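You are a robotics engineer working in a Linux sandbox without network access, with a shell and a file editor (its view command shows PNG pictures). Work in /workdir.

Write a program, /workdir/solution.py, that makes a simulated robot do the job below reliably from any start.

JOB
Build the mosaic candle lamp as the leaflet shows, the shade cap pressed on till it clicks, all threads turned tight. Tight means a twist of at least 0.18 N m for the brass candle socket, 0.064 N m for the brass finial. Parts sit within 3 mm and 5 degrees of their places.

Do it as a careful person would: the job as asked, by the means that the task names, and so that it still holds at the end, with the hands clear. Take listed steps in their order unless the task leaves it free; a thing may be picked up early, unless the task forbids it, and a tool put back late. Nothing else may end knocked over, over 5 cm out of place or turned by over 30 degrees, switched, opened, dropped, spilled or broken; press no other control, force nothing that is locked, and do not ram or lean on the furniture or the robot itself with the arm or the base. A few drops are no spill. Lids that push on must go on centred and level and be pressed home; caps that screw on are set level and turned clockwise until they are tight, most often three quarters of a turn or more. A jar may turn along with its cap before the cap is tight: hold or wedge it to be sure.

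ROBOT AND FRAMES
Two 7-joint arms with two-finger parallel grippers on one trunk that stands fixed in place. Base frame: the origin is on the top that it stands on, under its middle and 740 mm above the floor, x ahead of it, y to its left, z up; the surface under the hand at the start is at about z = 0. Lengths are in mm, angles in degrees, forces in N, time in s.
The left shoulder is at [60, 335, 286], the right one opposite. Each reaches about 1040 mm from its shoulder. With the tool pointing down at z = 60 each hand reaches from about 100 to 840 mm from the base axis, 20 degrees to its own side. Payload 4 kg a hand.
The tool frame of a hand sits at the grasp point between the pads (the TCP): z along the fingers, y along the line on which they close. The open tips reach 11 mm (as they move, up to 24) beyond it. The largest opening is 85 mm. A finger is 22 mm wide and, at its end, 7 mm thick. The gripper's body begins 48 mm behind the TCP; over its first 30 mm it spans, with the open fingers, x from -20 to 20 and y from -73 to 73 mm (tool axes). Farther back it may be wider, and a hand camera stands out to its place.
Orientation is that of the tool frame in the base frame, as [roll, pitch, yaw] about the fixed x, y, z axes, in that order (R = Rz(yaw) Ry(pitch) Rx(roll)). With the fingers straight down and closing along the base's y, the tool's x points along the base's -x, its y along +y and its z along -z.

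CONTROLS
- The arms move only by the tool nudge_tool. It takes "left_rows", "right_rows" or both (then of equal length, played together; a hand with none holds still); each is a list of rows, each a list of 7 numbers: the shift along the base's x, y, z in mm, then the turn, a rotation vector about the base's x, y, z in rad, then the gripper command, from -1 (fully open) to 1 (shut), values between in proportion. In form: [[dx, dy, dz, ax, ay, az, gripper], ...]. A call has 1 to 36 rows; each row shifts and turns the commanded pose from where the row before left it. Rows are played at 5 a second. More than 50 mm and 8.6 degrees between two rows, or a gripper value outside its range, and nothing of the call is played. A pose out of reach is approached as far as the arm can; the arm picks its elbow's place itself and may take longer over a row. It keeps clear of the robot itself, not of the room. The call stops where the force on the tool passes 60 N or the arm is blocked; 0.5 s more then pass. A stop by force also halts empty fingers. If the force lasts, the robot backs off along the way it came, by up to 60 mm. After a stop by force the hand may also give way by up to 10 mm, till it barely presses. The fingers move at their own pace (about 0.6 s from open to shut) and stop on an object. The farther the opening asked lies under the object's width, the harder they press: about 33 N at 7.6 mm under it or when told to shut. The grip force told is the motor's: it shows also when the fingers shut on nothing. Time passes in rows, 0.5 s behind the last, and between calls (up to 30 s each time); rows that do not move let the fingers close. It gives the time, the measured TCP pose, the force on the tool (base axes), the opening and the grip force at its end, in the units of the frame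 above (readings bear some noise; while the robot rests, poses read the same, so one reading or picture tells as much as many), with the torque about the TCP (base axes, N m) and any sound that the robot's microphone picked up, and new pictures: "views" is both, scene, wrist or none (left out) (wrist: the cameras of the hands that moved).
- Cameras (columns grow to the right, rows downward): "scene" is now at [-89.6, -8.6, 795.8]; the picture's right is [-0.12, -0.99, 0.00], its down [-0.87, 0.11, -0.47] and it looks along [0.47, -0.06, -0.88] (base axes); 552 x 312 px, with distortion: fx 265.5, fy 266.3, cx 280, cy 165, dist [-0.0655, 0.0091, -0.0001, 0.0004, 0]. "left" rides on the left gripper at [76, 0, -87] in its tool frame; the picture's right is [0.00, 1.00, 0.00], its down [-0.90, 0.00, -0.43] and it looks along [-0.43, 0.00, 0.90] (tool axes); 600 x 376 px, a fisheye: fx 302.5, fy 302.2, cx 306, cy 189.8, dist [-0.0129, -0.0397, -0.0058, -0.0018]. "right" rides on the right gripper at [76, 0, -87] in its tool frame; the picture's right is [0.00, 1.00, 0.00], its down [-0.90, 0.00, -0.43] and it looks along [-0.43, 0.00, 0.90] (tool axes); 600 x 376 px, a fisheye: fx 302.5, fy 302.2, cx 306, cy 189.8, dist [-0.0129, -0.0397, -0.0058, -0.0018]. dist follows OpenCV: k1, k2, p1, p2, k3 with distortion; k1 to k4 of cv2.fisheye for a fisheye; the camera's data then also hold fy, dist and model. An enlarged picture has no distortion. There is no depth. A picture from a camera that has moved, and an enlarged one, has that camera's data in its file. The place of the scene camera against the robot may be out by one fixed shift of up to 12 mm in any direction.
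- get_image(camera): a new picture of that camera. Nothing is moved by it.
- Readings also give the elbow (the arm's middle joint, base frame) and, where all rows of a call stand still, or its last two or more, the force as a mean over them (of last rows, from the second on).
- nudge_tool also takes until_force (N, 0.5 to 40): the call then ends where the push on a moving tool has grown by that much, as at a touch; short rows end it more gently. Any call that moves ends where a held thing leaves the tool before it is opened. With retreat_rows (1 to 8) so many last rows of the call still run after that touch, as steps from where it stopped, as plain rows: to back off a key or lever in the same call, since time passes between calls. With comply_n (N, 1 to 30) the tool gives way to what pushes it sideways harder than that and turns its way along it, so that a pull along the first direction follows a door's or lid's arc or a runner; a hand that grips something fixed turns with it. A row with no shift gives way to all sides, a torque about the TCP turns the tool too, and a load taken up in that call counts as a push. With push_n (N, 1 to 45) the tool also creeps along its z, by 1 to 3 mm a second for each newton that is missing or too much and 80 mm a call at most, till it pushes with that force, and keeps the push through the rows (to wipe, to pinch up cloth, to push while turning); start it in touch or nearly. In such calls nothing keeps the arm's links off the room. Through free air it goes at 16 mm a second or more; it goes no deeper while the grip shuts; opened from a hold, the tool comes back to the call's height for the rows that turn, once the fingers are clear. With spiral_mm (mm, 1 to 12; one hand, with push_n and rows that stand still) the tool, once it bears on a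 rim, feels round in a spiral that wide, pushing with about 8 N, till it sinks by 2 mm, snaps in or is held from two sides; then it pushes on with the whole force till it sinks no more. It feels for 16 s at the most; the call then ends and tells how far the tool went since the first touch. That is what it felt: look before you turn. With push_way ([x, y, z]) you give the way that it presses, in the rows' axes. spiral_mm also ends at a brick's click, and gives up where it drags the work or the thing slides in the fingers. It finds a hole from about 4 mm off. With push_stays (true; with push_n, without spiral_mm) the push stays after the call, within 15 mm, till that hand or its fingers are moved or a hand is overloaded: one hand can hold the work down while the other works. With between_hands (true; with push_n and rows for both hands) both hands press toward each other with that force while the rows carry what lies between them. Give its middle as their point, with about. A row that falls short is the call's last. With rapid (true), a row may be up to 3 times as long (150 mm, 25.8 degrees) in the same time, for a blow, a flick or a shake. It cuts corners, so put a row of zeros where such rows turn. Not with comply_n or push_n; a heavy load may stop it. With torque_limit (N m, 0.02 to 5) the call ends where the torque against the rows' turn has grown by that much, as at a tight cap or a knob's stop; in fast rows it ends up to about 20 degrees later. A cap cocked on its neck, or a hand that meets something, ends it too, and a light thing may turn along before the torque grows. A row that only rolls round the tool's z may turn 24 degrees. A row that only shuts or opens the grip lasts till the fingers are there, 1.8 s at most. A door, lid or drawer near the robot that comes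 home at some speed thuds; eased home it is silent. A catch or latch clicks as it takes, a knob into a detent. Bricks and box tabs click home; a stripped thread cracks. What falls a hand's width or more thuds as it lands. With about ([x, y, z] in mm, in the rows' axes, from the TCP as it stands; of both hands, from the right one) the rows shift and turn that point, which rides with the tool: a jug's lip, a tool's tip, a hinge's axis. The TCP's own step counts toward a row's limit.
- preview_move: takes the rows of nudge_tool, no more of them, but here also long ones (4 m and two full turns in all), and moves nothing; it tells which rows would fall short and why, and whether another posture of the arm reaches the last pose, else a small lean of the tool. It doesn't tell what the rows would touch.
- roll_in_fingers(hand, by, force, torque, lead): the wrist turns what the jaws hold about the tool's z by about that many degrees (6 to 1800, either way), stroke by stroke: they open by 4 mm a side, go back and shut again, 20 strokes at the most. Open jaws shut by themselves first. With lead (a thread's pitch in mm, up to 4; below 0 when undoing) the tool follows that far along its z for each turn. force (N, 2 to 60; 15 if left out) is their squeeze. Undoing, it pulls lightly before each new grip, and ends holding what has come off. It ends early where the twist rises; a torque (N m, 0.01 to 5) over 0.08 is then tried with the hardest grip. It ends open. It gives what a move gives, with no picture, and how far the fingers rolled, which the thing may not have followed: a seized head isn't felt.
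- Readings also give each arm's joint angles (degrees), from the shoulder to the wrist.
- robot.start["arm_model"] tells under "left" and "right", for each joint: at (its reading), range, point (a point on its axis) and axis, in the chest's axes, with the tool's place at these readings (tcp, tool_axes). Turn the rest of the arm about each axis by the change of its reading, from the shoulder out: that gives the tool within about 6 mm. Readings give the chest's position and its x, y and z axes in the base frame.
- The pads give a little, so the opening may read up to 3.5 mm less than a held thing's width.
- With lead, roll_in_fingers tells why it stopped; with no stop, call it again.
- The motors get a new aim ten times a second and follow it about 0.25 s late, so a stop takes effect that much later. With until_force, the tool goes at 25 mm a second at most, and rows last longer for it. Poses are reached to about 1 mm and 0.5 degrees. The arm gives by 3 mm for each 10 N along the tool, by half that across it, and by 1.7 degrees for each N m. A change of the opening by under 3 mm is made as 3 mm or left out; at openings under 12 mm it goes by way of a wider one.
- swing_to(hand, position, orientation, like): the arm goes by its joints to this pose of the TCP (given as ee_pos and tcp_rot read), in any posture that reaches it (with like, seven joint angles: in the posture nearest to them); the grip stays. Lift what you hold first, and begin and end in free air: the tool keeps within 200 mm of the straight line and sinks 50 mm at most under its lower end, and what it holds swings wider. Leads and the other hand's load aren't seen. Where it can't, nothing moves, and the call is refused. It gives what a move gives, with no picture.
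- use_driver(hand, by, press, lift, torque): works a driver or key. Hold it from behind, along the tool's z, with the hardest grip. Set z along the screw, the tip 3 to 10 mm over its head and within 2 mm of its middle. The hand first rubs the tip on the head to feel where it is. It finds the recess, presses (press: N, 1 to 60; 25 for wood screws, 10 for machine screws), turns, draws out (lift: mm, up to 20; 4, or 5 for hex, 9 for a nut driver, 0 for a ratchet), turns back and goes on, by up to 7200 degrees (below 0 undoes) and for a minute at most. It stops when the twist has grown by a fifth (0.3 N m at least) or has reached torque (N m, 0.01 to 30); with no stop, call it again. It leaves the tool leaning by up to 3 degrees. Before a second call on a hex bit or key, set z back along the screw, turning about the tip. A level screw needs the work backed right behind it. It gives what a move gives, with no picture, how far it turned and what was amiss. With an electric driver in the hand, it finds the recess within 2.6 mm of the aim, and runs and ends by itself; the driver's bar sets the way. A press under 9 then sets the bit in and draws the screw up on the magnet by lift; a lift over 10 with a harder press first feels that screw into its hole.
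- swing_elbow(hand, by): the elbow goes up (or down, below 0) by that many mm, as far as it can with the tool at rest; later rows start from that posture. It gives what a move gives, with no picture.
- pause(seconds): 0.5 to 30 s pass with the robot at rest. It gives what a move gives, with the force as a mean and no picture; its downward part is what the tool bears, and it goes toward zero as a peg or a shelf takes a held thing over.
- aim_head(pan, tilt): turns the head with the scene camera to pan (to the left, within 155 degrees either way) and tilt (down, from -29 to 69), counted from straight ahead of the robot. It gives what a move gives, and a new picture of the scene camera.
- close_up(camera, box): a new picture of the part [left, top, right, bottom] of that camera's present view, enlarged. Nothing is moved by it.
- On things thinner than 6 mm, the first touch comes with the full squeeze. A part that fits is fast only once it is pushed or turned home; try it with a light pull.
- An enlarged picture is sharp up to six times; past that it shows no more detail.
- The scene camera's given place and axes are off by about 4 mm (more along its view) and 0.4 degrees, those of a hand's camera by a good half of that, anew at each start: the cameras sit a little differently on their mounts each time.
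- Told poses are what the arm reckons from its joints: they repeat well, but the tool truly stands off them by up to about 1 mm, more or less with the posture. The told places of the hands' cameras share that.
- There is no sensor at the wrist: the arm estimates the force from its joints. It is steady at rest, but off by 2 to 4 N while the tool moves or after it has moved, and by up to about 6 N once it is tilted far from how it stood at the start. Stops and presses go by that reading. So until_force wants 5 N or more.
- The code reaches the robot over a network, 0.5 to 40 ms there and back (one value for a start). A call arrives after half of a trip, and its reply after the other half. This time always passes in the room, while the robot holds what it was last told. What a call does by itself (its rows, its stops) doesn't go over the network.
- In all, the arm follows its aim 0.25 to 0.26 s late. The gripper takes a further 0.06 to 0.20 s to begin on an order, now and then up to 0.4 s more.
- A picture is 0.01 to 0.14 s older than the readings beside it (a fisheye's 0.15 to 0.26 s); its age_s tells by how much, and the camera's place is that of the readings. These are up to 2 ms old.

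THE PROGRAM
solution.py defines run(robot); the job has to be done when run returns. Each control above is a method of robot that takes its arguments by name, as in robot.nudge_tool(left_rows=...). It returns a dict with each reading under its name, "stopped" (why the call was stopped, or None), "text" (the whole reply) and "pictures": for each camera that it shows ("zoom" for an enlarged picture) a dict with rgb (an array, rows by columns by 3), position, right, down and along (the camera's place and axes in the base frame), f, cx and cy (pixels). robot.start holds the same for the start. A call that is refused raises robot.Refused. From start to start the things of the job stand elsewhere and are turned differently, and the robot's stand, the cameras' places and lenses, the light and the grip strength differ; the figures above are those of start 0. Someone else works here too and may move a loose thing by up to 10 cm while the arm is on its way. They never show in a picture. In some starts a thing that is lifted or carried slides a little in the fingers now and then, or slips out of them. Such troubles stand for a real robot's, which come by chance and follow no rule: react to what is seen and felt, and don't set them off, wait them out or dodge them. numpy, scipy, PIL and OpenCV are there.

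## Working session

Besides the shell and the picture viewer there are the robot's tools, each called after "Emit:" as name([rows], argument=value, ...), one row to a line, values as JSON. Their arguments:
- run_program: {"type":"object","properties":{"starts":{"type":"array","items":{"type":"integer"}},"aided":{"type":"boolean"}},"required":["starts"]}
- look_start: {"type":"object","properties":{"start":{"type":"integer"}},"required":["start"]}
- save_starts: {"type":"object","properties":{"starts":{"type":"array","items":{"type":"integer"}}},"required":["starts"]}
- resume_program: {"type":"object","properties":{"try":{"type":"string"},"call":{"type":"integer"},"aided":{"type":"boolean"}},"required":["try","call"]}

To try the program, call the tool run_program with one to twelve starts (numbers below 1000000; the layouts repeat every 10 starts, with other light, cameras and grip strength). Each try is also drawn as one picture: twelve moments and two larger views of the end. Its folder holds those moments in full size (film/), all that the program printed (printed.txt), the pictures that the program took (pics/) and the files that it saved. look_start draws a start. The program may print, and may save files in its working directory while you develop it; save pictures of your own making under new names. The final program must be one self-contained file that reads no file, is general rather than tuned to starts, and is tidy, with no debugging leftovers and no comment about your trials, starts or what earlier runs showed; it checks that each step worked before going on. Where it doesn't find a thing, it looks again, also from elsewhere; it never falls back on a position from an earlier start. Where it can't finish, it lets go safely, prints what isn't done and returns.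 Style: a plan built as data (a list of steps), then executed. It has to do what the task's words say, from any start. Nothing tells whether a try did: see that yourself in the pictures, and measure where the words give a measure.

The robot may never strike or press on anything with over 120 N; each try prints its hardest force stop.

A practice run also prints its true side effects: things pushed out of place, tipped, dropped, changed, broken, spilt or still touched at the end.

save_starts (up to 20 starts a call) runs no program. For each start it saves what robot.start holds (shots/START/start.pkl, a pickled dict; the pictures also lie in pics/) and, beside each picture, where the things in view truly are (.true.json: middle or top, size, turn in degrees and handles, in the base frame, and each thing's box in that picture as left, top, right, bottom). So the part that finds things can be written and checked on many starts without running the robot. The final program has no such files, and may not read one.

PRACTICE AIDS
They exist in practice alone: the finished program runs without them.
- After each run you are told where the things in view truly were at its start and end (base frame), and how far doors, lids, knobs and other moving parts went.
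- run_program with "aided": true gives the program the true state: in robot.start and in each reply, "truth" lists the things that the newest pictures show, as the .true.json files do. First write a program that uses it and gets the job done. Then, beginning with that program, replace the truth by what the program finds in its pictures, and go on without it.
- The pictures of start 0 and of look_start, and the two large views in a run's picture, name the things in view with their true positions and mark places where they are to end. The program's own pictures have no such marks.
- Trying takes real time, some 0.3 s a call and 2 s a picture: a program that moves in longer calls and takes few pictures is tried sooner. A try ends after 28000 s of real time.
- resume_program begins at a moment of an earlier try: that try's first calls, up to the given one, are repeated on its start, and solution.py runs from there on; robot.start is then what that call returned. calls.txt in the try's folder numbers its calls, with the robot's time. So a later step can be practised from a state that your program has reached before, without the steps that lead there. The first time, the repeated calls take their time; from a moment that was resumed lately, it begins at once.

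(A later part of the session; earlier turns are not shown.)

```bash
cd /workdir; cat dev/truth_job.py; cat dev/lib.py; cat dev/data.py
```

```text
import pickle,time,builtins
LOGF=open('trace.txt','w')
def print(*a): builtins.print(*a,file=LOGF,flush=True)
TM={}
NAMES={'brass lamp foot':FOOT,'brass dome':DOME,'blue bead':BLUE,'brass baluster':BALUSTER,'red bead':RED,'brass shade ring':RING,'brass candle socket':SOCKET,'short lamp candle':CANDLE,'mosaic lamp shade':SHADE,'brass shade cap':CAP,'brass finial':FINIAL}
def project0(pic,X):
    X=np.asarray(X,float)-pic['position']
    x,y,z=X@np.array(pic['right']),X@np.array(pic['down']),X@np.array(pic['along'])
    if pic.get('model')=='fisheye':
        r=np.hypot(x,y)+1e-9;th=np.arctan2(r,z);k=pic['dist'];d=th*(1+k[0]*th**2+k[1]*th**4+k[2]*th**6+k[3]*th**8)
        u,v=x/r*d,y/r*d
    else: u,v=x/z,y/z
    return np.stack([pic['cx']+pic['f']*u,pic['cy']+pic.get('fy',pic['f'])*v],-1)
class Spy:
    def __init__(s,robot):
        s.robot=robot;s.start=robot.start;s.Refused=robot.Refused;s.tag=''
    def __getattr__(s,n):
        f=getattr(s.robot,n)
        def g(**k):
            t0=time.time();r=f(**k);e=TM.setdefault(n,[0,0]);e[0]+=1;e[1]+=time.time()-t0
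            if n not in('get_image','close_up'):
                h='left' if 'left_rows' in k or k.get('hand')=='left' else 'right'
                extra=[l for l in r['text'].split('\n') if not l.startswith(('stopped','left_','right_','time_s','chest','head pan','left joints allow','right joints allow'))]
                if n=='preview_move': print('   preview',r['text'])
                else: print('  ',r['time_s'],n[:5],h[0],r[h+'_ee_pos'],r[h+'_tcp_rot'],'F',r[h+'_force'],'Tz',r[h+'_ft_torque'][2],'w',r[h+'_gripper_width'],r[h+'_grip_force'],'q',np.round(r[h+'_joint angles']).astype(int).tolist(),'el',int(r[h+'_elbow'][2]),r['stopped'] or '',extra or '')
            return r
        return g
class Job:
    def __init__(s,robot):
        s.link=Link(Spy(robot));s.right=Hand(s.link,'right');s.left=Hand(s.link,'left');s.w=World();s.log=[];s.T={};s.wide=None
        s.take(robot.start)
    def take(s,r):
        for t in r['truth']:
            if 'tilt' not in t: continue
            old=s.T.get(t['name']);s.T[t['name']]=t
            if t['name']=='leaflet':
                a=t['yaw']-90;s.w.leaflet=frame(np.r_[t['centre'][:2],0]+spin(UP,a)[:,0]*96.5,spin(UP,a))
            elif t['name'] in NAMES:
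                p=NAMES[t['name']];s.w.poses[p]=frame([*t['centre'][:2],t['foot_top_z'][0]]);s.T[p]=t
            if old and (np.abs(np.subtract(old['centre'],t['centre'])).max()>1.5 or abs(old['tilt']-t['tilt'])>1): print('CHANGE',t['name'],old['centre'],'->',t['centre'],'tilt',t['tilt'])
    def rec(s,tag,p,r):
        q=dict(p);q['rgb']=cv2.imencode('.png',p['rgb'])[1]
        s.log.append(dict(tag=tag,pic=q,tool=s.right.pose,width=s.right.width,truth={k:v for k,v in s.T.items() if isinstance(k,str)}))
    def shot(s,tag,cam='right'):
        r=s.link.call('get_image',camera=cam);s.take(r);s.wide=r['pictures'][cam];s.rec(tag,s.wide,r)
    def zoom(s,tag,X,rad,cam='right'):
        c=project0(s.wide,X);r=s.wide['f']*rad/np.linalg.norm(X-np.array(s.wide['position']));H,W=s.wide['rgb'].shape[:2]
        box=[int(max(0,c[0]-r)),int(max(0,c[1]-r)),int(min(W,c[0]+r)),int(min(H,c[1]+r))]
        if box[2]-box[0]<10 or box[3]-box[1]<10: return
        r=s.link.call('close_up',camera=cam,box=box);s.take(r);s.rec(tag,r['pictures']['zoom'],r)
    def travel(s,end,held=None,rel=None,opening=None):
        h=s.right;sp=gripper_spheres(h.width if opening is None else max(h.width,opening))
        if opening is not None: h.opening=opening
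        if held is not None: sp=np.vstack([sp,np.c_[place(rel,held.spheres[:,:3]),held.spheres[:,3]]])
        start=h.aim;best=None
        def raised(p,z):
            z=max(z,p[2,3])
            while z>p[2,3] and not h.reaches(at_height(p,z)): z-=10
            return at_height(p,max(z,p[2,3]))
        for lift in np.arange(min(start[2,3],end[2,3])+(30 if held else 0),480,25):
            a,b=raised(start,lift),raised(end,lift)
            c=s.w.clearance([a]+h.line(a,b,12),sp,[held])
            if best is None or c>best[0]: best=c,a,b
            if c>20: break
        print('travel clear %.0f z %.0f %.0f'%(best[0],best[1][2,3],best[2][2,3]))
        h.go(*[p for p in best[1:] if not np.allclose(p,start) and not np.allclose(p,end)],end)
    def plan(s,part):
        h=s.right;p=s.w.poses[part][:3,3];best=None;opening=min(85,part.width+22);sp=gripper_spheres(opening)
        mid=h.easy_heading(p)
        for hd in mid+np.arange(-120,121,10):
            g=tool_pose([p[0],p[1],part.grasp],hd)
            c=s.w.clearance([shifted(g,UP*z) for z in range(0,100,10)],sp,[part],table=False)
            sc=min(c,25)-.05*abs(hd-mid)
            if best is None or sc>best[0]: best=sc,c,g,hd-mid
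        print('grasp',part.name,'clear %.0f dh %.0f'%(best[1],best[3]))
        return best[2],opening
    def pick(s,part):
        h=s.right
        for k in range(4):
            if s.T[part]['tilt']>10: raise Trouble('lying '+part.name)
            g,op=s.plan(part);was=s.w.poses[part]
            top=part.grasp+100
            while not h.reaches(at_height(g,top)) and top>part.grasp+40: top-=10
            s.travel(at_height(g,top),opening=op)
            s.shot('hover:'+part.name)
            if apart(was,s.w.poses[part])>4: continue
            s.zoom('hoverz:'+part.name,was[:3,3]+UP*part.height/2,max(part.radius,part.height/2)*1.3+10)
            h.go(shifted(g,UP*40))
            if h.move(g,pace=6,until_force=8): print('BUMP')
            s.shot('grasp:'+part.name)
            if apart(was,s.w.poses[part])>4:
                h.go(at_height(g,top));continue
            h.grip(0)
            s.zoom('gripz:'+part.name,was[:3,3]+UP*part.height/2,np.hypot(part.radius,part.height/2)+14)
            return np.linalg.inv(h.pose)@s.w.poses[part]
        raise Trouble('pick')
    def bring(s,part):
        h=s.right
        for k in range(3):
            rel=s.pick(part)
            part.entry+=7*(part in(CANDLE,SHADE))*(k==0);tool=tool_pose([*s.w.poses[FOOT][:2,3],part.entry+part.grasp+10],h.easy_heading(s.w.poses[FOOT][:3,3]))
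            try: s.travel(tool,part,rel)
            except Trouble as e:
                print('LOST',part.name,e);s.shot('lost:'+part.name);s.link.call('pause',seconds=3);s.shot('lost2:'+part.name)
                h.go(at_height(h.pose,max(h.pose[2,3],220 if part is not FINIAL else 320)));h.grip(85);s.shot('lost3:'+part.name);s.shot('lost4:'+part.name,'scene')
                print(s.T[part]);continue
            s.shot('held:'+part.name)
            s.zoom('heldz:'+part.name,place(h.pose@rel,UP*part.height/2),np.hypot(part.radius,part.height/2)+14)
            off=s.w.poses[part][:3,3]-(h.pose@rel)[:3,3]
            print('INHAND',part.name,np.round(off@h.pose[:3,:3],1),'tilt',s.T[part]['tilt'],'w',h.width)
            tool=shifted(tool,np.r_[s.w.poses[FOOT][:2,3]-tool[:2,3],0])
            if np.abs(off).max()>1.4: tool=shifted(tool,-off)
            if h.move(tool): print('STOP');continue
            return tool
        raise Trouble('bring')
    def check(s,part):
        h=s.right;h.go(at_height(h.pose,max(part.seat+part.grasp+50,175)));s.shot('on:'+part.name)
        s.zoom('onz:'+part.name,s.w.lamp(part.seat+part.height/2)[:3,3],np.hypot(part.radius,part.height/2)+20)
        z=s.T[part]['foot_top_z'][0];print('SEAT',part.name,z,part.seat,s.T[part]['tilt'])
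        if abs(z-part.seat)>9: raise Trouble('not seated '+part.name)
        s.w.fitted.append(part)
    def drop_on(s,part):
        h=s.right;tool=s.bring(part)
        goal=max(part.seat-3,94-part.grasp)
        st=h.move(shifted(tool,UP*(goal-part.entry-10)),pace=4,until_force=6)
        z=h.pose[2,3]-tool[2,3]+part.entry+10;print('DOWN',part.name,round(z,1),goal)
        if part is CAP:
            h.heard=''
            for i in range(12):
                h.move(shifted(h.aim,-1*UP))
                if 'snap' in h.heard: break
        if z>max(goal,part.seat)+10:
            s.zoom('jam:'+part.name,s.w.lamp(z+part.height/2)[:3,3],50);print('JAM')
            h.follow([h.aim]*3,push_n=8,spiral_mm=4)
            st=h.move(at_height(h.pose,tool[2,3]+goal-part.entry-10),pace=4,until_force=6)
        h.grip(part.width+16);s.check(part)
    def screw(s,part,pitch):
        h=s.right;tool=s.bring(part);axis=s.w.lamp()[:3,3]
        h.move(shifted(tool,-UP*17),pace=2,until_force=5);z=h.pose[2,3];print('DOWN',part.name,z-part.grasp)
        total=0
        for k in range(12):
            mid=h.easy_heading(axis);h0=h.heading(h.pose);D=12 if part is SOCKET else 10
            n=int((h0-(mid-155))/D);a0=h.aim
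            st=h.follow([shifted(turned(a0,spin(a0[:3,2],D*i),a0[:3,3]),-UP*pitch*D*i/360) for i in range(1,n+1)],torque_limit=.3)
            total+=h0-h.heading(h.pose);print('STROKE',k,round(total),st)
            h.grip(part.width+12)
            s.shot('screw:'+part.name) if k%3==0 else None
            s.zoom('screwz:'+part.name,s.w.lamp(part.seat+3+part.height/2)[:3,3],np.hypot(part.radius,part.height/2)+14) if k%3==0 else None
            print('  ',s.T[part]['foot_top_z'],s.T[part]['tilt'],s.T[part]['yaw'],'foot',s.T[FOOT]['yaw'],s.T[FOOT]['centre'])
            if True or total>6.6*360 or (st and total>5.8*360): break
            mid=h.easy_heading(axis)
            n=int((mid+155-h.heading(h.pose))/D);a0=h.aim
            h.follow([turned(a0,spin(a0[:3,2],-D*i),a0[:3,3]) for i in range(1,n+1)])
            zz=max(part.seat,z-part.grasp+1-pitch*total/360)+part.grasp
            goal=tool_pose([*s.w.lamp()[:2,3],zz],mid+155);h.move(goal)
            if part is FINIAL and k==1: s.hold()
            h.grip(0)
        if 0:
            l=s.left;l.grip(85);l.go(shifted(l.pose,[0,250,40]))
        s.check(part)
    def hold(s):
        l=s.left;a=s.w.lamp(241)[:3,3]
        l.swing([450,250,320],-90,90,[-29,45,-6,110,-66,97,-24])
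        l.go(tool_pose(a+[0,120,0],-90,90));l.move(tool_pose(a,-90,90),pace=5,until_force=8);l.grip(0)
    def run(s):
        l,h=s.left,s.right
        s.shot('start','scene')
        for x in (l,h):
            p=x.pose;x.go(at_height(p,380))
        l.swing([400,480,400],90,0,[-20,20,-20,85,10,80,70])
        h.swing([470,-220,400],-138,0,[0,25,-25,80,12,80,10])
        s.shot('scene','scene')
        for i,(x,y) in enumerate([(500,-260),(290,20)]):
            h.go(tool_pose([x,y,370],-138));s.shot('survey%d'%i)
            for p in PARTS:
                c=s.w.poses[p][:3,3]
                if (c[0]-c[1]>560)==(i==0): s.zoom('surveyz:'+p.name,c+UP*min(p.height,60)/2,max(p.radius*1.5,50))
        f=s.w.poses[FOOT][:3,3];mid=h.easy_heading(f)
        for i,(dh,z) in enumerate([(100,260),(0,190),(-100,260)]):
            s.travel(tool_pose(f+UP*z,mid+dh));s.shot('cal%d'%i);s.zoom('calz%d'%i,s.w.poses[FOOT][:3,3],75)
        for p in (DOME,BLUE,BALUSTER,RED,RING): s.drop_on(p)
        s.screw(SOCKET,1.25)
        for p in (CANDLE,SHADE,CAP): s.drop_on(p)
        s.screw(FINIAL,1.0)
def run(robot):
    j=Job(robot)
    try: j.run()
    except Trouble as e:
        print('TROUBLE',e);j.shot('end');j.shot('ends','scene')
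    finally: print(TM);pickle.dump(j.log,open('log.pkl','wb'))
import sys,types
def build(*files):
    m=types.ModuleType('sol');sys.modules['sol']=m
    exec(compile(''.join(open('/workdir/src/'+f).read() for f in files),'/workdir/dev/_cat.py','exec'),m.__dict__)
    open('/workdir/dev/_cat.py','w').write(''.join(open('/workdir/src/'+f).read() for f in files))
    return m
import glob,os
build(*sorted(os.path.basename(f) for f in glob.glob('/workdir/src/?_*.py')))
from sol import *
from data import *
NAMES={'brass lamp foot':FOOT,'brass dome':DOME,'blue bead':BLUE,'brass baluster':BALUSTER,'red bead':RED,'brass shade ring':RING,'brass candle socket':SOCKET,'short lamp candle':CANDLE,'mosaic lamp shade':SHADE,'brass shade cap':CAP,'brass finial':FINIAL}
BY={p.name:p for p in PARTS};TN={p:n for n,p in NAMES.items()}
def tpose(e,p):
    t=e['truth'][TN[p]];return frame([*t['centre'][:2],t['foot_top_z'][0]])
def draw(P,part,pose,hiders=(),im=None,size=None):
    if im is None: im=np.clip(P.rgb*1.25,0,255).astype(np.uint8).copy()
    a,e=agreement(part,pose,P,hiders)
    for uv,q,o in zip(P.project(e.points),a,e.outer):
        cv2.circle(im,tuple(np.rint(uv*8).astype(int)),16 if o else 11,(0,255,0) if q>.5 else (255,0,255),-1,shift=3)
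    return im
def table_of(L,cam='right'): return Picture(pic([e for e in L if e['tag']=='survey1'][0])).table
import pickle,glob,cv2,numpy as np,re
def load(run):
    L=pickle.load(open(glob.glob(f'/workdir/runs/{run}/log.pkl')[0],'rb'))
    return L
def pic(e):
    p=dict(e['pic']);p['rgb']=cv2.imdecode(p['rgb'],1);return p
def runs(*pats): return [d.split('/')[-1] for p in pats for d in sorted(glob.glob(f'/workdir/runs/{p}*')) if glob.glob(d+'/log.pkl')]
def montage(ims,out,cols=4,sz=400,tags=None):
    R=[];h=max(int(i.shape[0]*sz/i.shape[1]) for i in ims);h=min(h,sz)
    for k,im in enumerate(ims):
        s=min(sz/im.shape[1],h/im.shape[0]); im=cv2.resize(im,None,fx=s,fy=s,interpolation=cv2.INTER_AREA if s<1 else cv2.INTER_CUBIC)
        if im.ndim==2: im=np.dstack([im]*3)
        c=np.zeros((h,sz,3),np.uint8); c[:im.shape[0],:im.shape[1]]=im[:h,:sz]
        if tags: cv2.putText(c,str(tags[k]),(3,14),0,.45,(255,255,0),1)
        R.append(c)
    while len(R)%cols: R.append(np.zeros_like(R[0]))
    cv2.imwrite('/workdir/pics/'+out,np.vstack([np.hstack(R[i:i+cols]) for i in range(0,len(R),cols)])[...,::-1])
```

View /workdir/start0/pics/000_scene.png

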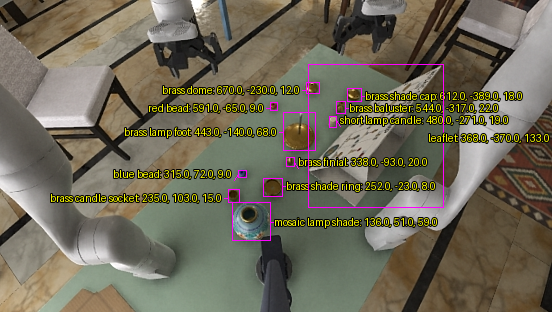

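```bash
cd /workdir; ls runs; ls runs/020_start3 runs/019* | head -50; cat dev/held.py dev/rec2.py dev/cal.py; cat dev/xlib.py
```

```text
002_start1
003_start0
004_start0
005_start0
006_start0
007_start0
008_start0
009_start0
010_start0
011_start0
012_start0
013_start0
014_start0
015_start0
016_start0
018_start1
019_start2
019_start5
019_start7
019_start8
020_start110
020_start211
020_start3
020_start312
020_start4
020_start413
020_start514
020_start6
020_start615
020_start716
020_start817
020_start9
021_start0
runs/019_start2:
calls.txt
film
film.png
log.pkl
printed.txt
solution.py

runs/019_start5:
calls.txt
film
film.png
log.pkl
printed.txt
solution.py

runs/019_start7:
calls.txt
film
film.png
log.pkl
printed.txt
solution.py

runs/019_start8:
calls.txt
film
film.png
log.pkl
printed.txt
solution.py

runs/020_start3:
calls.txt
film
film.png
log.pkl
pics
printed.txt
solution.py
trace.txt
from lib import *
M=pickle.load(open('mounts.pkl','rb'))
import sys
TILT=float(sys.argv[1]);DEP=float(sys.argv[2])
def nominal(tool,p): return tool@frame([0,0,p.grasp],spin([1,0,0],180))
def fit_held(p,tool,P,guess):
    x,y,z=tool[:3,:3].T
    c=place(guess,UP*p.waist)
    poses=[turned(guess,spin(y,a),c) for a in (0,)]
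    shifts=grid(8,.8,x,z)
    slack=np.r_[np.abs(x)*DEP+np.abs(z)*DEP+.7,np.abs(y)*TILT+.002]
    C=[refine(p,q,[P],slack,reach=1.2) for q in scan_free(p,poses,P,shifts,.6)[:3]+[guess]]
    A=[agreement(p,q,P)[0].mean() for q in C]
    return C[int(np.argmax(A))],max(A)
res={};ims=[]
for r in runs('018','019','020'):
    L=load(r);tb=table_of(L)
    e=[e for e in L if e['tag']=='calz1'][0];T=tpose(e,FOOT);off=(refine(FOOT,T,[Picture(pic(e),M[r],tb)],UPRIGHT,reach=3)-T)[:3,3]
    for e in L:
        if e['tag'].startswith('gripz'):
            p=BY[e['tag'].split(':')[1]];P=Picture(pic(e),M[r],tb);u=refine(p,shifted(tpose(e,p),off),[P],UPRIGHT)
            u2,_=fit_held(p,e['tool'],P,u);rel=np.linalg.inv(e['tool'])@u;bias=np.linalg.inv(u2)@u
        if e['tag'].startswith('heldz'):
            p=BY[e['tag'].split(':')[1]];P=Picture(pic(e),M[r],tb);T=shifted(tpose(e,p),off);g=e['tool']@rel
            q,a=fit_held(p,e['tool'],P,g);R=e['tool'][:3,:3]
            def er(q): c=place(q,UP*p.height/2);return np.r_[c[:2]-T[:2,3],q[2,3]-T[2,3]]@R
            err=er(q);e2=er(q@bias)
            res.setdefault(p.name,[]).append(np.r_[err[::2],tilt_of(q),e2[::2],tilt_of(q@bias),er(g)[::2],a])
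            if np.abs(e2[:2]).max()>1.5 or abs(e2[2])>2.5: ims.append((draw(P,p,q),r[4:]+str(err.round(1))))
np.set_printoptions(suppress=True,linewidth=150)
for k,v in res.items(): print('%-14s'%k,len(v),np.mean(v,0).round(1),np.std(v,0).round(1))
print(len(ims))
if ims: montage([i for i,t in ims[:20]],'m.png',5,380,[t for i,t in ims])
from lib import *
import time,sys
M=pickle.load(open('mounts.pkl','rb'))
np.set_printoptions(suppress=True,linewidth=170,precision=2)
res={};t0=time.time();n=0
kind=sys.argv[1];R=runs('018','019','020')
for r in (R if kind=='surveyz' else R[::2]):
    L=load(r);tb=table_of(L);m=np.eye(4) if kind=='surveyz' else M[r]
    for e in L:
        k=e['tag'].split(':')
        if k[0] in('survey0','survey1','hover'): W=Picture(pic(e),m,tb);S=None
        if k[0]==kind:
            p=BY[k[1]];T=tpose(e,p);P=Picture(pic(e),m,tb)
            if not P.shows(place(T,p.spheres[:,:3])).all() or e['truth'][TN[p]]['tilt']>3: continue
            S=S or list(W.patches())
            hit=[x for x,s,col in S if p.distance(local(T,x+(P.eye-x)*np.linspace(-.05,.5,150)[:,None])).min()<8]
            if not hit: print('nohit',r,k);continue
            sc={q.name:recognise([q],[P],hit[0],False) for q in PARTS if q.colour==p.colour}
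            own=sc.pop(p.name);b=max(sc.values(),key=lambda f:f[0]) if sc else (0,p)
            fal=0
            if kind=='hoverz' and p is not FOOT:
                orig=Part.attitudes;Part.attitudes=lambda s:orig(s)[1:2]+orig(s)[1:]
                f=recognise([p],[P],hit[0],True);Part.attitudes=orig;fal=f[0]
                if own[0]-fal<.08: print('  close',r,p.name,round(own[0],2),round(fal,2),round(tilt_of(f[2])))
            res.setdefault(p.name,[]).append((own[0],b[0],own[0]-b[0],apart(own[2],T),own[0]-fal));n+=1
            if own[0]-b[0]<.08: print('  conf',r,p.name,round(own[0],2),b[1].name,round(b[0],2))
for k,v in res.items(): print('%-14s'%k,len(v),np.percentile(v,[0,50,100],axis=0).T.ravel())
print((time.time()-t0)/n)
from lib import *
M={}
for r in runs('018','019','020'):
    L=load(r);tb=table_of(L)
    E=[e for e in L if e['tag'].startswith('calz')];Ps=[Picture(pic(e),table=tb) for e in E]
    T=tpose(E[0],FOOT)
    f0=np.mean([refine(FOOT,scan_table(FOOT,T,P,8,1.5)[1],[P],UPRIGHT) for P in Ps],0)
    m,f=calibrate(Ps,f0);M[r]=m
    res=[]
    for e in L:
        if e['tag'].startswith(('hoverz','surveyz')):
            p=BY[e['tag'].split(':')[1]];P=Picture(pic(e),m,tb);T2=tpose(e,p)
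            if e['truth'][TN[p]]['tilt']>3: continue
            res.append((refine(p,T2,[P],UPRIGHT)-T2)[:2,3])
    for P in Ps: P.pose=P.told@m
    print(r,'t',m[:3,3].round(1),'w',np.degrees(rotvec(m[:3,:3])).round(2),'foot',(f-T)[:2,3].round(1),'each',[ (refine(FOOT,f,[P],UPRIGHT)-f)[:2,3].round(2).tolist() for P in Ps],'parts',np.mean(res,0).round(1),np.std(res,0).round(2))
pickle.dump(M,open('mounts.pkl','wb'))
import numpy as np, pickle, cv2
from scipy.spatial.transform import Rotation as Rot
def R_of(r,h): return Rot.from_euler('xyz',r[h+'_tcp_rot'],degrees=True).as_matrix()
def tool(head,lean=0):
    R=np.array([[-1,0,0],[0,1,0],[0,0,-1.]])
    return Rot.from_euler('z',head,degrees=True).as_matrix()@Rot.from_euler('y',-lean,degrees=True).as_matrix()@R
class Kin:
    def __init__(s,start,h):
        m=start['arm_model'][h]; c=np.array(start['chest position']); A=np.array(start['chest axes']).T
        s.q0=np.radians(m['at']); s.P=np.array(m['point'])@A.T+c; s.A=np.array(m['axis'])@A.T
        s.A/=np.linalg.norm(s.A,axis=1)[:,None]
        s.tcp=A@np.array(m['tcp'])+c; s.R=A@np.array(m['tool_axes']).T; s.lim=np.radians(m['range'])
    def fk(s,q):
        R=np.eye(3);t=np.zeros(3);P=[];A=[]
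        for i in range(7):
            P.append(R@s.P[i]+t);A.append(R@s.A[i])
            Ri=cv2.Rodrigues(s.A[i]*(q[i]-s.q0[i]))[0]
            t=t+R@(s.P[i]-Ri@s.P[i]);R=R@Ri
        return R@s.tcp+t,R@s.R,np.array(P),np.array(A)
    def ik(s,p,R,q,it=100,up=0):
        q=np.array(q,float)
        for _ in range(it):
            t,Rt,P,A=s.fk(q)
            e=np.r_[(p-t)/300,cv2.Rodrigues(R@Rt.T)[0].ravel()]
            J=np.vstack([np.cross(A,t-P).T/300,A.T])
            Ji=J.T@np.linalg.inv(J@J.T+1e-4*np.eye(6))
            d=Ji@e
            if up:
                g=np.zeros(7);g[:3]=np.cross(A[:3],P[3]-P[:3])[:,2]/300
                d+=up*(g-Ji@(J@g))*(_<it-10)
            q=np.clip(q+d*min(1,.3/(np.abs(d).max()+1e-9)),s.lim[:,0],s.lim[:,1])
        return q,np.linalg.norm(e)*300
def project(pic,X):
    X=np.asarray(X,float)-pic['position']
    x,y,z=X@np.array(pic['right']),X@np.array(pic['down']),X@np.array(pic['along'])
    m=pic.get('model')
    if m=='fisheye':
        r=np.hypot(x,y)+1e-9;th=np.arctan2(r,z);k=pic['dist'];d=th*(1+k[0]*th**2+k[1]*th**4+k[2]*th**6+k[3]*th**8)
        u,v=x/r*d,y/r*d
    else:
        u,v=x/z,y/z
        if m=='radial':
            k=pic['dist'];r2=u*u+v*v;f=1+k[0]*r2+k[1]*r2*r2+k[4]*r2**3
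            u,v=u*f+2*k[2]*u*v+k[3]*(r2+2*u*u),v*f+k[2]*(r2+2*v*v)+2*k[3]*u*v
    return np.stack([pic['cx']+pic['f']*u,pic['cy']+pic.get('fy',pic['f'])*v],-1)
class Bot:
    def __init__(s,robot):
        s.robot=robot;s.r=robot.start;s.g={'left':-1,'right':-1};s.pics={};s.log=[]
    def p(s,h): return np.array(s.r[h+'_ee_pos'])
    def R(s,h): return R_of(s.r,h)
    def show(s,h,tag=''):
        r=s.r
        extra=[l for l in r['text'].split('\n') if not l.startswith(('stopped','left_','right_','time_s','chest','head pan','left joints allow','right joints allow'))]
        print(tag,'t',r['time_s'],h,r[h+'_ee_pos'],r[h+'_tcp_rot'],'F',r[h+'_force'],'T',r[h+'_ft_torque'],'w',r[h+'_gripper_width'],r[h+'_grip_force'],'q',np.round(r[h+'_joint angles']).astype(int).tolist(),r['stopped'] or '',extra or '')
    def rows(s,h,rows,tag='',**k):
        s.r=s.robot.nudge_tool(**{h+'_rows':[[float(x) for x in q] for q in rows]},**k);s.g[h]=rows[-1][6]
        if tag is not None: s.show(h,tag)
    def go(s,h,p,R=None,g=None,step=40,tag='go',**k):
        if g is None:g=s.g[h]
        if R is None:R=s.R(h)
        d=np.array(p)-s.p(h); w=Rot.from_matrix(R@s.R(h).T).as_rotvec()
        n=int(max(np.linalg.norm(d)/step,np.linalg.norm(w)/0.14))+1
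        d=d/n;w=w/n
        while n>0:
            m=min(n,34)
            s.rows(h,[list(d)+list(w)+[g]]*m+([[0]*6+[g]] if m==n and not k else []),tag,**k); n-=m
    def grip(s,h,w,tag='grip'):
        s.rows(h,[[0]*6+[np.clip(1-2*w/85,-1,1)]]*2,tag)
    def swing(s,h,p,R,like=None):
        k={} if like is None else {'like':[float(x) for x in like]}
        s.r=s.robot.swing_to(hand=h,position=[float(x) for x in p],orientation=Rot.from_matrix(R).as_euler('xyz',degrees=True).tolist(),**k);s.show(h,'swing')
    def shot(s,h,name):
        p=s.robot.get_image(camera=h)['pictures'][h];s.pics[h]=p;s.log.append((name,p,s.p(h) if h!='scene' else None,s.R(h) if h!='scene' else None));return p
    def zoom(s,h,X,rad,name):
        pic=s.pics[h]
        c=project(pic,X);r=pic['f']*rad/np.linalg.norm(np.array(X)-pic['position'])
        H,W=pic['rgb'].shape[:2]
        box=[max(0,c[0]-r),max(0,c[1]-r),min(W,c[0]+r),min(H,c[1]+r)]
        p=s.robot.close_up(camera=h,box=[int(round(x)) for x in box])['pictures']['zoom']
        s.log.append((name,p,s.p(h) if h!='scene' else None,s.R(h) if h!='scene' else None));return p
    def save(s): pickle.dump(s.log,open('log.pkl','wb'))
T0=dict(foot=(443,-140,136),dome=(670,-230,24),blue=(315,72,18),baluster=(544,-317,44),red=(591,-65,18),ring=(252,-23,15),candle=(480,-271,38),shade=(136,51,118),socket=(235,103,29),cap=(612,-389,36),finial=(338,-93,39))
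```

```bash
cd /workdir; cat runs/020_start3/printed.txt | head -30; cut -c1-230 runs/020_start3/trace.txt | head -150
```

```text
   1.4 nudge l [450.6, 90.0, 380.0] [179.8, 0.0, -180.0] F [0.3, 0.6, 0.0] Tz -0.24 w 85.3 0.0 q [12, 23, -32, 68, 12, 93, 139] el 674  
   2.3 nudge r [469.0, -273.3, 380.1] [180.0, 0.1, -180.0] F [0.2, -1.1, -0.4] Tz -0.02 w 85.3 0.1 q [-35, 28, -73, 76, 26, 95, 147] el 661  
   5.9 swing l [399.7, 480.2, 400.1] [-180.0, -0.3, -89.9] F [-1.7, 0.2, -0.1] Tz -0.11 w 85.3 0.1 q [-55, 11, -38, 80, 6, 92, 107] el 700  
   12.8 swing r [469.4, -220.5, 399.7] [-179.8, -0.1, 42.0] F [-1.0, -2.2, -0.3] Tz -0.27 w 85.3 0.0 q [2, 16, -18, 71, 5, 93, 23] el 691  
   13.9 nudge r [500.1, -259.7, 369.8] [180.0, 0.2, 42.1] F [-0.8, 0.2, 0.3] Tz 0.02 w 85.3 0.1 q [-2, 19, -16, 72, 6, 89, 28] el 682  
   16.6 nudge r [290.5, 20.5, 369.9] [179.8, 0.2, 42.1] F [0.1, -3.3, -0.2] Tz 0.09 w 85.3 0.1 q [36, 17, -29, 77, 8, 88, -22] el 688  
travel clear 130 z 370 260
   20.4 nudge r [443.6, -72.0, 259.6] [179.8, 0.1, 149.5] F [-1.7, -2.5, -0.8] Tz -0.09 w 85.3 0.0 q [5, 30, -46, 85, 22, 74, 96] el 652  
travel clear 61 z 260 190
   23.8 nudge r [444.0, -72.0, 189.2] [179.8, 0.1, 49.4] F [-1.8, -2.0, -2.9] Tz 0.18 w 85.3 0.0 q [21, 29, -19, 93, 10, 60, 6] el 654  
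   24.7 nudge r [442.7, -72.6, 190.2] [179.8, 0.1, 49.5] F [0.0, -0.9, -2.8] Tz 0.15 w 85.3 0.1 q [21, 29, -19, 93, 10, 60, 6] el 655  
travel clear 61 z 190 260
   28.0 nudge r [442.4, -72.6, 261.0] [-179.9, 0.3, -50.7] F [-2.2, -0.2, -1.1] Tz -0.2 w 85.3 0.0 q [36, 23, 4, 86, -2, 71, -83] el 674  
grasp dome clear 26 dh 0
travel clear 97 z 260 124
   30.9 nudge r [674.7, -255.3, 124.7] [-180.0, -0.1, 22.4] F [0.5, -1.8, 0.3] Tz -0.07 w 73.3 0.2 q [2, 52, -10, 61, 8, 68, 11] el 548  
   32.1 nudge r [674.1, -255.0, 64.7] [-180.0, 0.0, 22.4] F [-0.7, -0.5, 1.1] Tz 0.07 w 73.3 0.1 q [3, 56, -9, 64, 9, 61, 10] el 524  
   34.4 nudge r [674.4, -254.8, 24.3] [-180.0, 0.0, 22.4] F [-0.5, -0.9, 1.1] Tz 0.26 w 73.3 0.0 q [3, 59, -9, 65, 9, 57, 10] el 506  
   36.0 nudge r [674.4, -254.8, 24.5] [-179.9, 0.0, 22.4] F [-0.1, -1.3, 1.0] Tz 0.27 w 52.0 39.4 q [3, 59, -9, 65, 9, 57, 10] el 506  
travel clear 44 z 204 204
   39.6 nudge r [441.6, -72.6, 170.6] [179.9, -0.1, 49.4] F [-0.4, -1.6, -0.8] Tz -0.11 w 52.0 39.1 q [22, 30, -18, 95, 11, 56, 6] el 652  
   40.5 nudge r [443.8, -73.2, 169.9] [179.9, -0.1, 49.3] F [-0.2, 0.6, -0.4] Tz 0.01 w 52.0 38.7 q [21, 30, -18, 95, 11, 57, 6] el 651  
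CHANGE brass dome [675.0, -254.0, 12.0] -> [444.0, -73.0, 157.0] tilt 0
INHAND dome [-0.6  0.4  0.4] tilt 0 w 52.0
   41.4 nudge r [443.7, -73.1, 170.0] [179.9, -0.1, 49.3] F [-0.2, 0.5, -0.4] Tz -0.01 w 52.0 38.9 q [21, 30, -18, 95, 11, 57, 6] el 650  
   44.0 nudge r [443.3, -73.1, 138.3] [180.0, 0.0, 49.4] F [-0.9, -1.0, -1.3] Tz 0.0 w 52.0 38.7 q [22, 33, -18, 98, 12, 52, 5] el 641 stopped in row 10 (right hand): the force on the tool changed by as much as was asked; the comm
DOWN dome 114.3 70
CHANGE brass dome [444.0, -73.0, 157.0] -> [443.0, -72.0, 126.0] tilt 0
JAM
   65.1 nudge r [439.6, -79.1, 87.9] [179.9, -0.8, 49.2] F [6.5, -0.9, 6.8] Tz 0.09 w 52.0 38.5 q [22, 36, -16, 103, 14, 42, 4] el 625  ['the right tool went since the first touch: [-3.4, -5.8, 0.4]']
   66.1 nudge r [438.2, -79.3, 87.4] [179.8, -1.0, 49.5] F [-4.4, -1.3, 1.2] Tz 0.03 w 52.0 39.2 q [23, 36, -16, 103, 14, 42, 4] el 627 stopped in row 2 (right hand): the force on the tool changed by as much as was asked; the comm
   68.0 nudge r [438.3, -79.3, 87.4] [179.8, -1.0, 49.5] F [-1.1, -0.9, -0.7] Tz 0.03 w 66.8 0.0 q [23, 36, -16, 103, 14, 42, 4] el 627  
   69.3 nudge r [439.9, -79.2, 175.3] [179.8, -1.1, 49.4] F [-1.2, 0.6, -0.4] Tz -0.03 w 66.8 0.0 q [21, 28, -18, 97, 10, 55, 7] el 657  
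   70.2 nudge r [438.4, -78.9, 175.0] [179.8, -1.0, 49.5] F [-0.6, -0.8, 0.3] Tz 0.04 w 66.8 0.1 q [21, 28, -18, 97, 10, 55, 6] el 658  
CHANGE brass lamp foot [443.0, -73.0, 68.0] -> [438.0, -78.0, 68.0] tilt 0
CHANGE brass dome [443.0, -72.0, 126.0] -> [438.0, -79.0, 30.0] tilt 0
SEAT dome 18.0 18 0
grasp blue bead clear 101 dh 0
travel clear 24 z 175 126
   72.3 nudge r [423.8, 134.0, 125.2] [-179.9, 0.2, 67.1] F [-1.1, -2.9, 1.4] Tz -0.02 w 48.1 0.1 q [42, 49, -20, 68, 16, 66, 5] el 564  
   73.5 nudge r [423.5, 133.9, 65.5] [-179.9, 0.1, 67.1] F [-1.0, -1.4, -1.2] Tz -0.11 w 48.1 0.0 q [42, 53, -19, 72, 18, 58, 4] el 540  
   75.8 nudge r [423.6, 134.3, 25.7] [-179.9, 0.1, 67.1] F [-1.3, -1.7, 1.2] Tz 0.1 w 48.1 0.1 q [43, 56, -18, 73, 18, 54, 3] el 521  
   76.9 nudge r [423.5, 134.2, 25.5] [-179.9, 0.1, 67.1] F [-1.4, -1.6, 1.3] Tz 0.12 w 25.5 38.9 q [43, 56, -18, 73, 18, 54, 3] el 521  
CHANGE blue bead [424.0, 134.0, 9.0] -> [423.0, 135.0, 9.0] tilt 2
travel clear 45 z 206 206
   80.1 nudge r [437.6, -78.7, 171.3] [-180.0, 0.0, 49.1] F [-0.6, -0.8, 1.5] Tz -0.01 w 25.5 38.6 q [22, 29, -17, 96, 10, 56, 7] el 654  
CHANGE blue bead [423.0, 135.0, 9.0] -> [437.0, -78.0, 155.0] tilt 2
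INHAND blue bead [-0.5 -0.2 -0.2] tilt 2 w 25.5
   81.1 nudge r [437.6, -78.4, 171.3] [-179.9, 0.0, 49.2] F [-0.4, -1.0, 1.6] Tz 0.01 w 25.5 38.3 q [22, 29, -17, 96, 10, 56, 7] el 654  
   85.8 nudge r [438.0, -78.2, 93.1] [-180.0, 0.2, 49.1] F [1.0, -3.8, 1.5] Tz 0.12 w 25.5 38.6 q [24, 36, -15, 102, 12, 44, 4] el 628  
DOWN blue bead 67.1 68
   86.9 nudge r [438.0, -77.7, 93.6] [-180.0, 0.1, 49.1] F [-1.5, -1.6, -1.6] Tz 0.03 w 42.4 0.0 q [24, 36, -15, 102, 12, 44, 4] el 628  
   88.2 nudge r [437.5, -77.8, 175.0] [-180.0, 0.1, 49.1] F [-0.8, 0.0, -2.4] Tz -0.03 w 42.4 0.0 q [22, 29, -17, 96, 10, 57, 7] el 656  
CHANGE blue bead [437.0, -78.0, 155.0] -> [438.0, -79.0, 51.0] tilt 0
SEAT blue bead 42.0 42 0
grasp baluster clear 105 dh 0
travel clear 25 z 183 153
   91.3 nudge r [751.5, -234.0, 132.5] [179.9, 0.3, 23.2] F [-1.5, 1.2, -0.6] Tz 0.04 w 54.3 0.0 q [6, 67, -8, 26, 7, 88, 13] el 454  
   92.5 nudge r [752.2, -234.1, 72.7] [179.9, 0.2, 23.2] F [-0.7, 0.9, -0.6] Tz 0.15 w 54.3 0.0 q [6, 69, -8, 32, 7, 80, 13] el 440  
   94.8 nudge r [751.5, -233.9, 32.8] [179.9, 0.2, 23.2] F [-1.7, -1.2, 0.8] Tz 0.26 w 54.3 0.1 q [6, 71, -7, 35, 8, 75, 13] el 425  
   96.2 nudge r [751.6, -233.9, 33.0] [179.8, 0.2, 23.2] F [-1.8, -1.1, 1.1] Tz 0.3 w 32.8 38.9 q [6, 71, -7, 35, 8, 75, 13] el 425  
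travel clear 41 z 153 213
   99.9 nudge r [437.2, -77.7, 178.9] [-179.9, 0.1, 49.1] F [-0.2, -1.4, -0.7] Tz 0.12 w 32.8 38.1 q [22, 28, -17, 96, 9, 58, 7] el 656  
CHANGE brass baluster [751.0, -234.0, 22.0] -> [437.0, -78.0, 168.0] tilt 0
INHAND baluster [ 0.2  0.4 -0.1] tilt 0 w 32.8
   100.8 nudge r [437.3, -77.9, 179.0] [-179.9, 0.1, 49.1] F [0.2, -1.2, -0.8] Tz 0.14 w 32.8 38.5 q [22, 28, -17, 96, 9, 58, 7] el 656  
   106.0 nudge r [437.9, -78.6, 93.2] [-179.9, 0.1, 49.1] F [0.3, -1.7, -0.3] Tz 0.18 w 32.8 38.3 q [23, 36, -16, 102, 13, 44, 4] el 627  
DOWN baluster 60.2 61
   106.9 nudge r [437.9, -78.6, 93.3] [-179.9, 0.1, 49.1] F [-0.2, -1.6, 0.5] Tz 0.18 w 48.1 0.1 q [23, 36, -16, 102, 13, 44, 4] el 627  
   108.2 nudge r [437.7, -79.1, 174.8] [-179.9, 0.1, 49.1] F [0.3, -0.5, -1.8] Tz -0.26 w 48.1 0.1 q [21, 29, -18, 96, 10, 57, 6] el 655  
CHANGE brass baluster [437.0, -78.0, 168.0] -> [438.0, -78.0, 82.0] tilt 0
SEAT baluster 60.0 60 0
grasp red bead clear 99 dh 0
travel clear 44 z 201 201
   110.5 nudge r [605.4, -172.3, 125.4] [-179.9, 0.1, 31.6] F [-2.2, -1.6, -0.2] Tz 0.04 w 48.1 0.1 q [10, 45, -11, 74, 8, 62, 10] el 585  
   111.5 nudge r [606.2, -170.2, 125.6] [-179.9, 0.1, 31.6] F [-2.4, -4.3, 1.2] Tz 0.17 w 48.1 0.1 q [11, 45, -11, 74, 8, 62, 10] el 583  
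   112.6 nudge r [606.0, -169.9, 66.2] [-179.9, 0.1, 31.6] F [1.2, 0.1, -0.7] Tz 0.02 w 48.1 0.0 q [11, 50, -10, 77, 9, 54, 9] el 560  
   114.9 nudge r [606.1, -170.5, 25.8] [-179.9, 0.1, 31.6] F [1.5, 0.2, 1.4] Tz 0.19 w 48.1 0.1 q [11, 53, -9, 79, 10, 49, 9] el 540  
   116.0 nudge r [606.0, -170.1, 26.1] [-180.0, 0.0, 31.7] F [-0.4, -1.9, 0.9] Tz 0.18 w 26.8 38.8 q [11, 53, -9, 79, 10, 49, 8] el 541  
travel clear 44 z 206 206
   119.0 nudge r [437.7, -77.0, 171.9] [179.9, -0.1, 49.0] F [-0.2, -0.9, 0.0] Tz 0.17 w 26.8 38.7 q [22, 29, -17, 96, 10, 56, 6] el 655  
CHANGE red bead [605.0, -170.0, 9.0] -> [437.0, -78.0, 155.0] tilt 0
INHAND red bead [-0.5  0.7 -0.2] tilt 0 w 26.8
   120.0 nudge r [438.0, -76.9, 172.2] [179.9, -0.1, 49.0] F [-0.2, -1.2, 0.1] Tz 0.17 w 26.8 38.3 q [22, 29, -17, 96, 10, 56, 6] el 655  
   123.2 nudge r [438.3, -77.7, 130.0] [179.9, -0.1, 49.0] F [0.0, -0.8, 1.6] Tz 0.33 w 26.8 39.1 q [23, 32, -16, 100, 11, 50, 5] el 641 stopped in row 13 (right hand): the force on the tool changed by as much as was asked; the co
DOWN red bead 104.0 101
   124.0 nudge r [438.2, -77.6, 129.8] [179.9, -0.1, 49.0] F [0.1, -0.3, 0.8] Tz 0.34 w 42.4 0.0 q [23, 32, -16, 100, 11, 50, 5] el 641  
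   125.2 nudge r [438.4, -77.1, 180.4] [179.9, -0.1, 49.0] F [-1.0, -0.7, -2.0] Tz -0.11 w 42.4 0.2 q [22, 28, -17, 96, 10, 57, 7] el 657  
CHANGE red bead [437.0, -78.0, 155.0] -> [438.0, -78.0, 113.0] tilt 0
SEAT red bead 104.0 104 0
grasp shade ring clear 46 dh 0
travel clear 21 z 180 147
   126.9 nudge r [311.1, 4.9, 122.0] [180.0, 0.1, 68.5] F [1.5, -2.3, -1.2] Tz 0.09 w 79.6 0.1 q [38, 30, -22, 107, 15, 46, 1] el 649  
   128.1 nudge r [311.1, 4.6, 61.9] [180.0, 0.1, 68.5] F [-0.9, -0.9, -0.8] Tz 0.0 w 79.6 0.0 q [40, 37, -18, 110, 19, 36, -2] el 623  
   130.4 nudge r [310.8, 5.0, 21.8] [180.0, 0.1, 68.5] F [-0.5, -1.6, 0.9] Tz 0.15 w 79.6 0.1 q [42, 41, -16, 111, 21, 30, -4] el 603  
   132.0 nudge r [310.8, 5.0, 21.9] [180.0, 0.1, 68.5] F [-0.4, -1.5, 1.1] Tz 0.19 w 58.0 38.8 q [42, 41, -16, 111, 21, 30, -4] el 603  
travel clear 44 z 202 202
   134.8 nudge r [438.6, -78.7, 168.3] [179.8, 0.1, 49.2] F [-0.2, -1.9, -0.5] Tz 0.09 w 58.0 38.8 q [22, 29, -16, 97, 10, 56, 7] el 653  
CHANGE brass shade ring [311.0, 5.0, 8.0] -> [438.0, -78.0, 154.0] tilt 0
INHAND shade ring [ 0.1 -1.2  0.4] tilt 0 w 58.0
   135.7 nudge r [438.3, -78.4, 168.5] [179.8, 0.1, 49.3] F [-0.3, -1.8, -0.4] Tz 0.1 w 58.0 39.3 q [23, 29, -16, 97, 10, 56, 7] el 653  
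   138.0 nudge r [438.0, -78.2, 144.1] [179.8, 0.1, 49.3] F [-1.5, -1.9, 1.4] Tz 0.2 w 58.0 38.6 q [23, 31, -16, 98, 10, 52, 6] el 647 stopped in row 8 (right hand): the force on the tool changed by as much as was asked; the comma
DOWN shade ring 122.1 119
   138.9 nudge r [438.0, -78.2, 144.0] [179.8, 0.1, 49.3] F [-1.1, -1.7, 0.9] Tz 0.18 w 73.3 0.0 q [23, 31, -16, 98, 10, 52, 6] el 647  
   140.0 nudge r [438.4, -78.3, 194.0] [179.8, 0.1, 49.3] F [-0.2, 0.8, -2.1] Tz -0.11 w 73.3 0.0 q [22, 27, -17, 94, 9, 60, 8] el 661  
CHANGE brass shade ring [438.0, -78.0, 154.0] -> [438.0, -78.0, 130.0] tilt 0
SEAT shade ring 122.0 122 0
grasp candle socket clear 144 dh 0
travel clear 26 z 194 138
   142.2 nudge r [269.8, 102.2, 137.3] [179.9, -0.2, 79.3] F [1.5, -2.5, -1.0] Tz -0.09 w 54.1 0.1 q [49, 36, -24, 94, 17, 54, 1] el 628  
   143.3 nudge r [269.9, 101.4, 77.7] [179.9, -0.2, 79.2] F [-1.6, -2.2, 0.7] Tz 0.05 w 54.1 0.0 q [50, 41, -22, 97, 20, 45, -2] el 605  
   145.6 nudge r [270.3, 101.3, 37.8] [180.0, -0.2, 79.2] F [-0.7, -0.9, 1.7] Tz 0.19 w 54.1 0.1 q [51, 45, -20, 99, 22, 40, -3] el 586  
   147.3 nudge r [270.4, 101.3, 37.9] [179.9, -0.2, 79.2] F [-0.6, -0.9, 2.1] Tz 0.19 w 32.0 38.6 q [51, 45, -20, 99, 22, 40, -3] el 586  
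travel clear 43 z 218 218
   150.6 nudge r [437.9, -78.4, 184.4] [180.0, 0.3, 49.1] F [0.5, -2.7, -0.5] Tz 0.04 w 32.0 38.3 q [23, 28, -16, 95, 8, 58, 8] el 658  
CHANGE brass candle socket [270.0, 102.0, 15.0] -> [438.0, -78.0, 161.0] tilt 0
INHAND candle socket [0.1 0.4 0.5] tilt 0 w 32.0
   151.6 nudge r [437.8, -78.2, 184.2] [-179.9, 0.3, 49.2] F [0.5, -2.8, -0.6] Tz 0.03 w 32.0 38.8 q [23, 28, -16, 95, 8, 58, 8] el 658  
   153.7 nudge r [438.0, -78.9, 171.2] [-179.9, 0.2, 49.2] F [-1.1, -2.2, 2.4] Tz 0.26 w 32.0 37.8 q [23, 29, -16, 96, 9, 56, 8] el 654 stopped in row 8 (right hand): the force on the tool changed by as much as was asked; the comm
DOWN candle socket 133.2
   156.6 nudge r [438.0, -78.7, 170.8] [179.9, -0.3, -94.8] F [-0.5, -2.7, -2.4] Tz -0.04 w 32.0 37.5 q [48, 28, 21, 97, -12, 57, -118] el 655  
STROKE 0 144 None
   157.5 nudge r [438.5, -78.0, 171.7] [179.9, -0.3, -94.8] F [-0.9, -0.6, -0.9] Tz 0.0 w 43.7 0.1 q [48, 28, 21, 97, -12, 57, -118] el 655  
CHANGE brass candle socket [438.0, -78.0, 161.0] -> [438.0, -78.0, 147.0] tilt 0
   [133.0, 162.0] 0 133.0 foot 159.0 [438.0, -78.0, 68.0]
   158.7 nudge r [438.9, -77.2, 215.1] [180.0, -0.3, -94.8] F [-0.3, -0.6, -1.6] Tz -0.15 w 43.7 0.0 q [49, 25, 22, 93, -10, 64, -119] el 665  
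SEAT candle socket 133.0 126 0
grasp candle clear 78 dh 0
travel clear 29 z 214 146
   162.5 nudge r [443.1, -272.3, 147.5] [179.9, -0.2, 24.2] F [-1.0, 2.4, 0.1] Tz 0.14 w 46.8 0.1 q [6, 22, -4, 112, 2, 46, 14] el 675  
   163.4 nudge r [443.0, -273.6, 146.0] [179.9, -0.2, 24.1] F [-3.1, 1.6, 0.3] Tz 0.06 w 46.8 0.0 q [6, 23, -4, 112, 2, 46, 14] el 674  
   164.5 nudge r [443.1, -273.0, 86.0] [179.9, -0.1, 24.2] F [-0.8, -1.7, -0.4] Tz -0.14 w 46.8 0.0 q [6, 29, -3, 116, 3, 35, 13] el 652  
   166.9 nudge r [442.5, -272.7, 46.0] [179.9, -0.2, 24.1] F [0.4, -3.0, 1.2] Tz 0.19 w 46.8 0.1 q [6, 34, -3, 117, 3, 28, 12] el 633  
   167.8 nudge r [442.5, -272.7, 45.9] [179.9, -0.1, 24.1] F [0.1, -2.9, 1.1] Tz 0.19 w 23.9 39.0 q [6, 34, -3, 118, 3, 28, 12] el 633  
travel clear 25 z 226 226
   170.7 nudge r [437.9, -77.4, 217.7] [179.9, -0.2, 49.0] F [-1.6, 1.0, -0.7] Tz 0.09 w 23.9 38.3 q [24, 25, -14, 92, 7, 63, 9] el 667  
CHANGE short lamp candle [443.0, -272.0, 19.0] -> [438.0, -77.0, 191.0] tilt 0
INHAND candle [-0.5  0.2 -0.2] tilt 0 w 23.9
   171.7 nudge r [437.9, -77.7, 217.5] [179.9, -0.1, 49.0] F [-1.4, 1.0, -0.7] Tz 0.07 w 23.9 38.9 q [24, 25, -14, 92, 7, 63, 9] el 667  
   173.3 nudge r [438.1, -78.4, 204.4] [179.9, -0.1, 49.0] F [-1.7, -1.7, -2.4] Tz -0.03 w 23.9 39.6 q [24, 26, -14, 94, 7, 61, 9] el 664 stopped in row 6 (right hand): the force on the tool changed by as much as was asked; the co
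DOWN candle 158.4 138
CHANGE short lamp candle [438.0, -77.0, 191.0] -> [438.0, -78.0, 178.0] tilt 0
JAM
   191.2 nudge r [437.9, -78.1, 193.4] [179.8, 0.1, 48.6] F [-1.8, -5.8, 8.4] Tz -0.08 w 23.9 38.4 q [24, 27, -14, 94, 7, 60, 8] el 662  ['the right tool went since the first touch: [-0.4, 0.4, 0.0]']
   192.3 nudge r [437.7, -78.3, 193.5] [179.7, -0.4, 49.3] F [-1.3, -2.5, 0.0] Tz 0.08 w 23.9 38.6 q [24, 27, -14, 95, 8, 59, 9] el 663 stopped in row 3 (right hand): the force on the tool changed by as much as was asked; the comm
   193.2 nudge r [436.9, -76.9, 193.4] [-179.8, -0.2, 49.3] F [-0.1, 0.1, -0.9] Tz 0.04 w 39.5 0.1 q [24, 27, -14, 95, 7, 59, 9] el 661  
   194.3 nudge r [435.8, -75.7, 237.1] [-179.6, 0.3, 49.3] F [-1.6, -2.4, -1.4] Tz -0.16 w 39.5 0.1 q [24, 24, -14, 90, 6, 67, 10] el 670  
   195.2 nudge r [437.1, -77.2, 236.9] [-179.4, -0.2, 49.3] F [-1.2, -0.1, 0.7] Tz 0.02 w 39.5 0.1 q [23, 24, -15, 90, 6, 67, 10] el 670  
CHANGE short lamp candle [438.0, -78.0, 178.0] -> [438.0, -78.0, 167.0] tilt 0
SEAT candle 148.0 141 0
```

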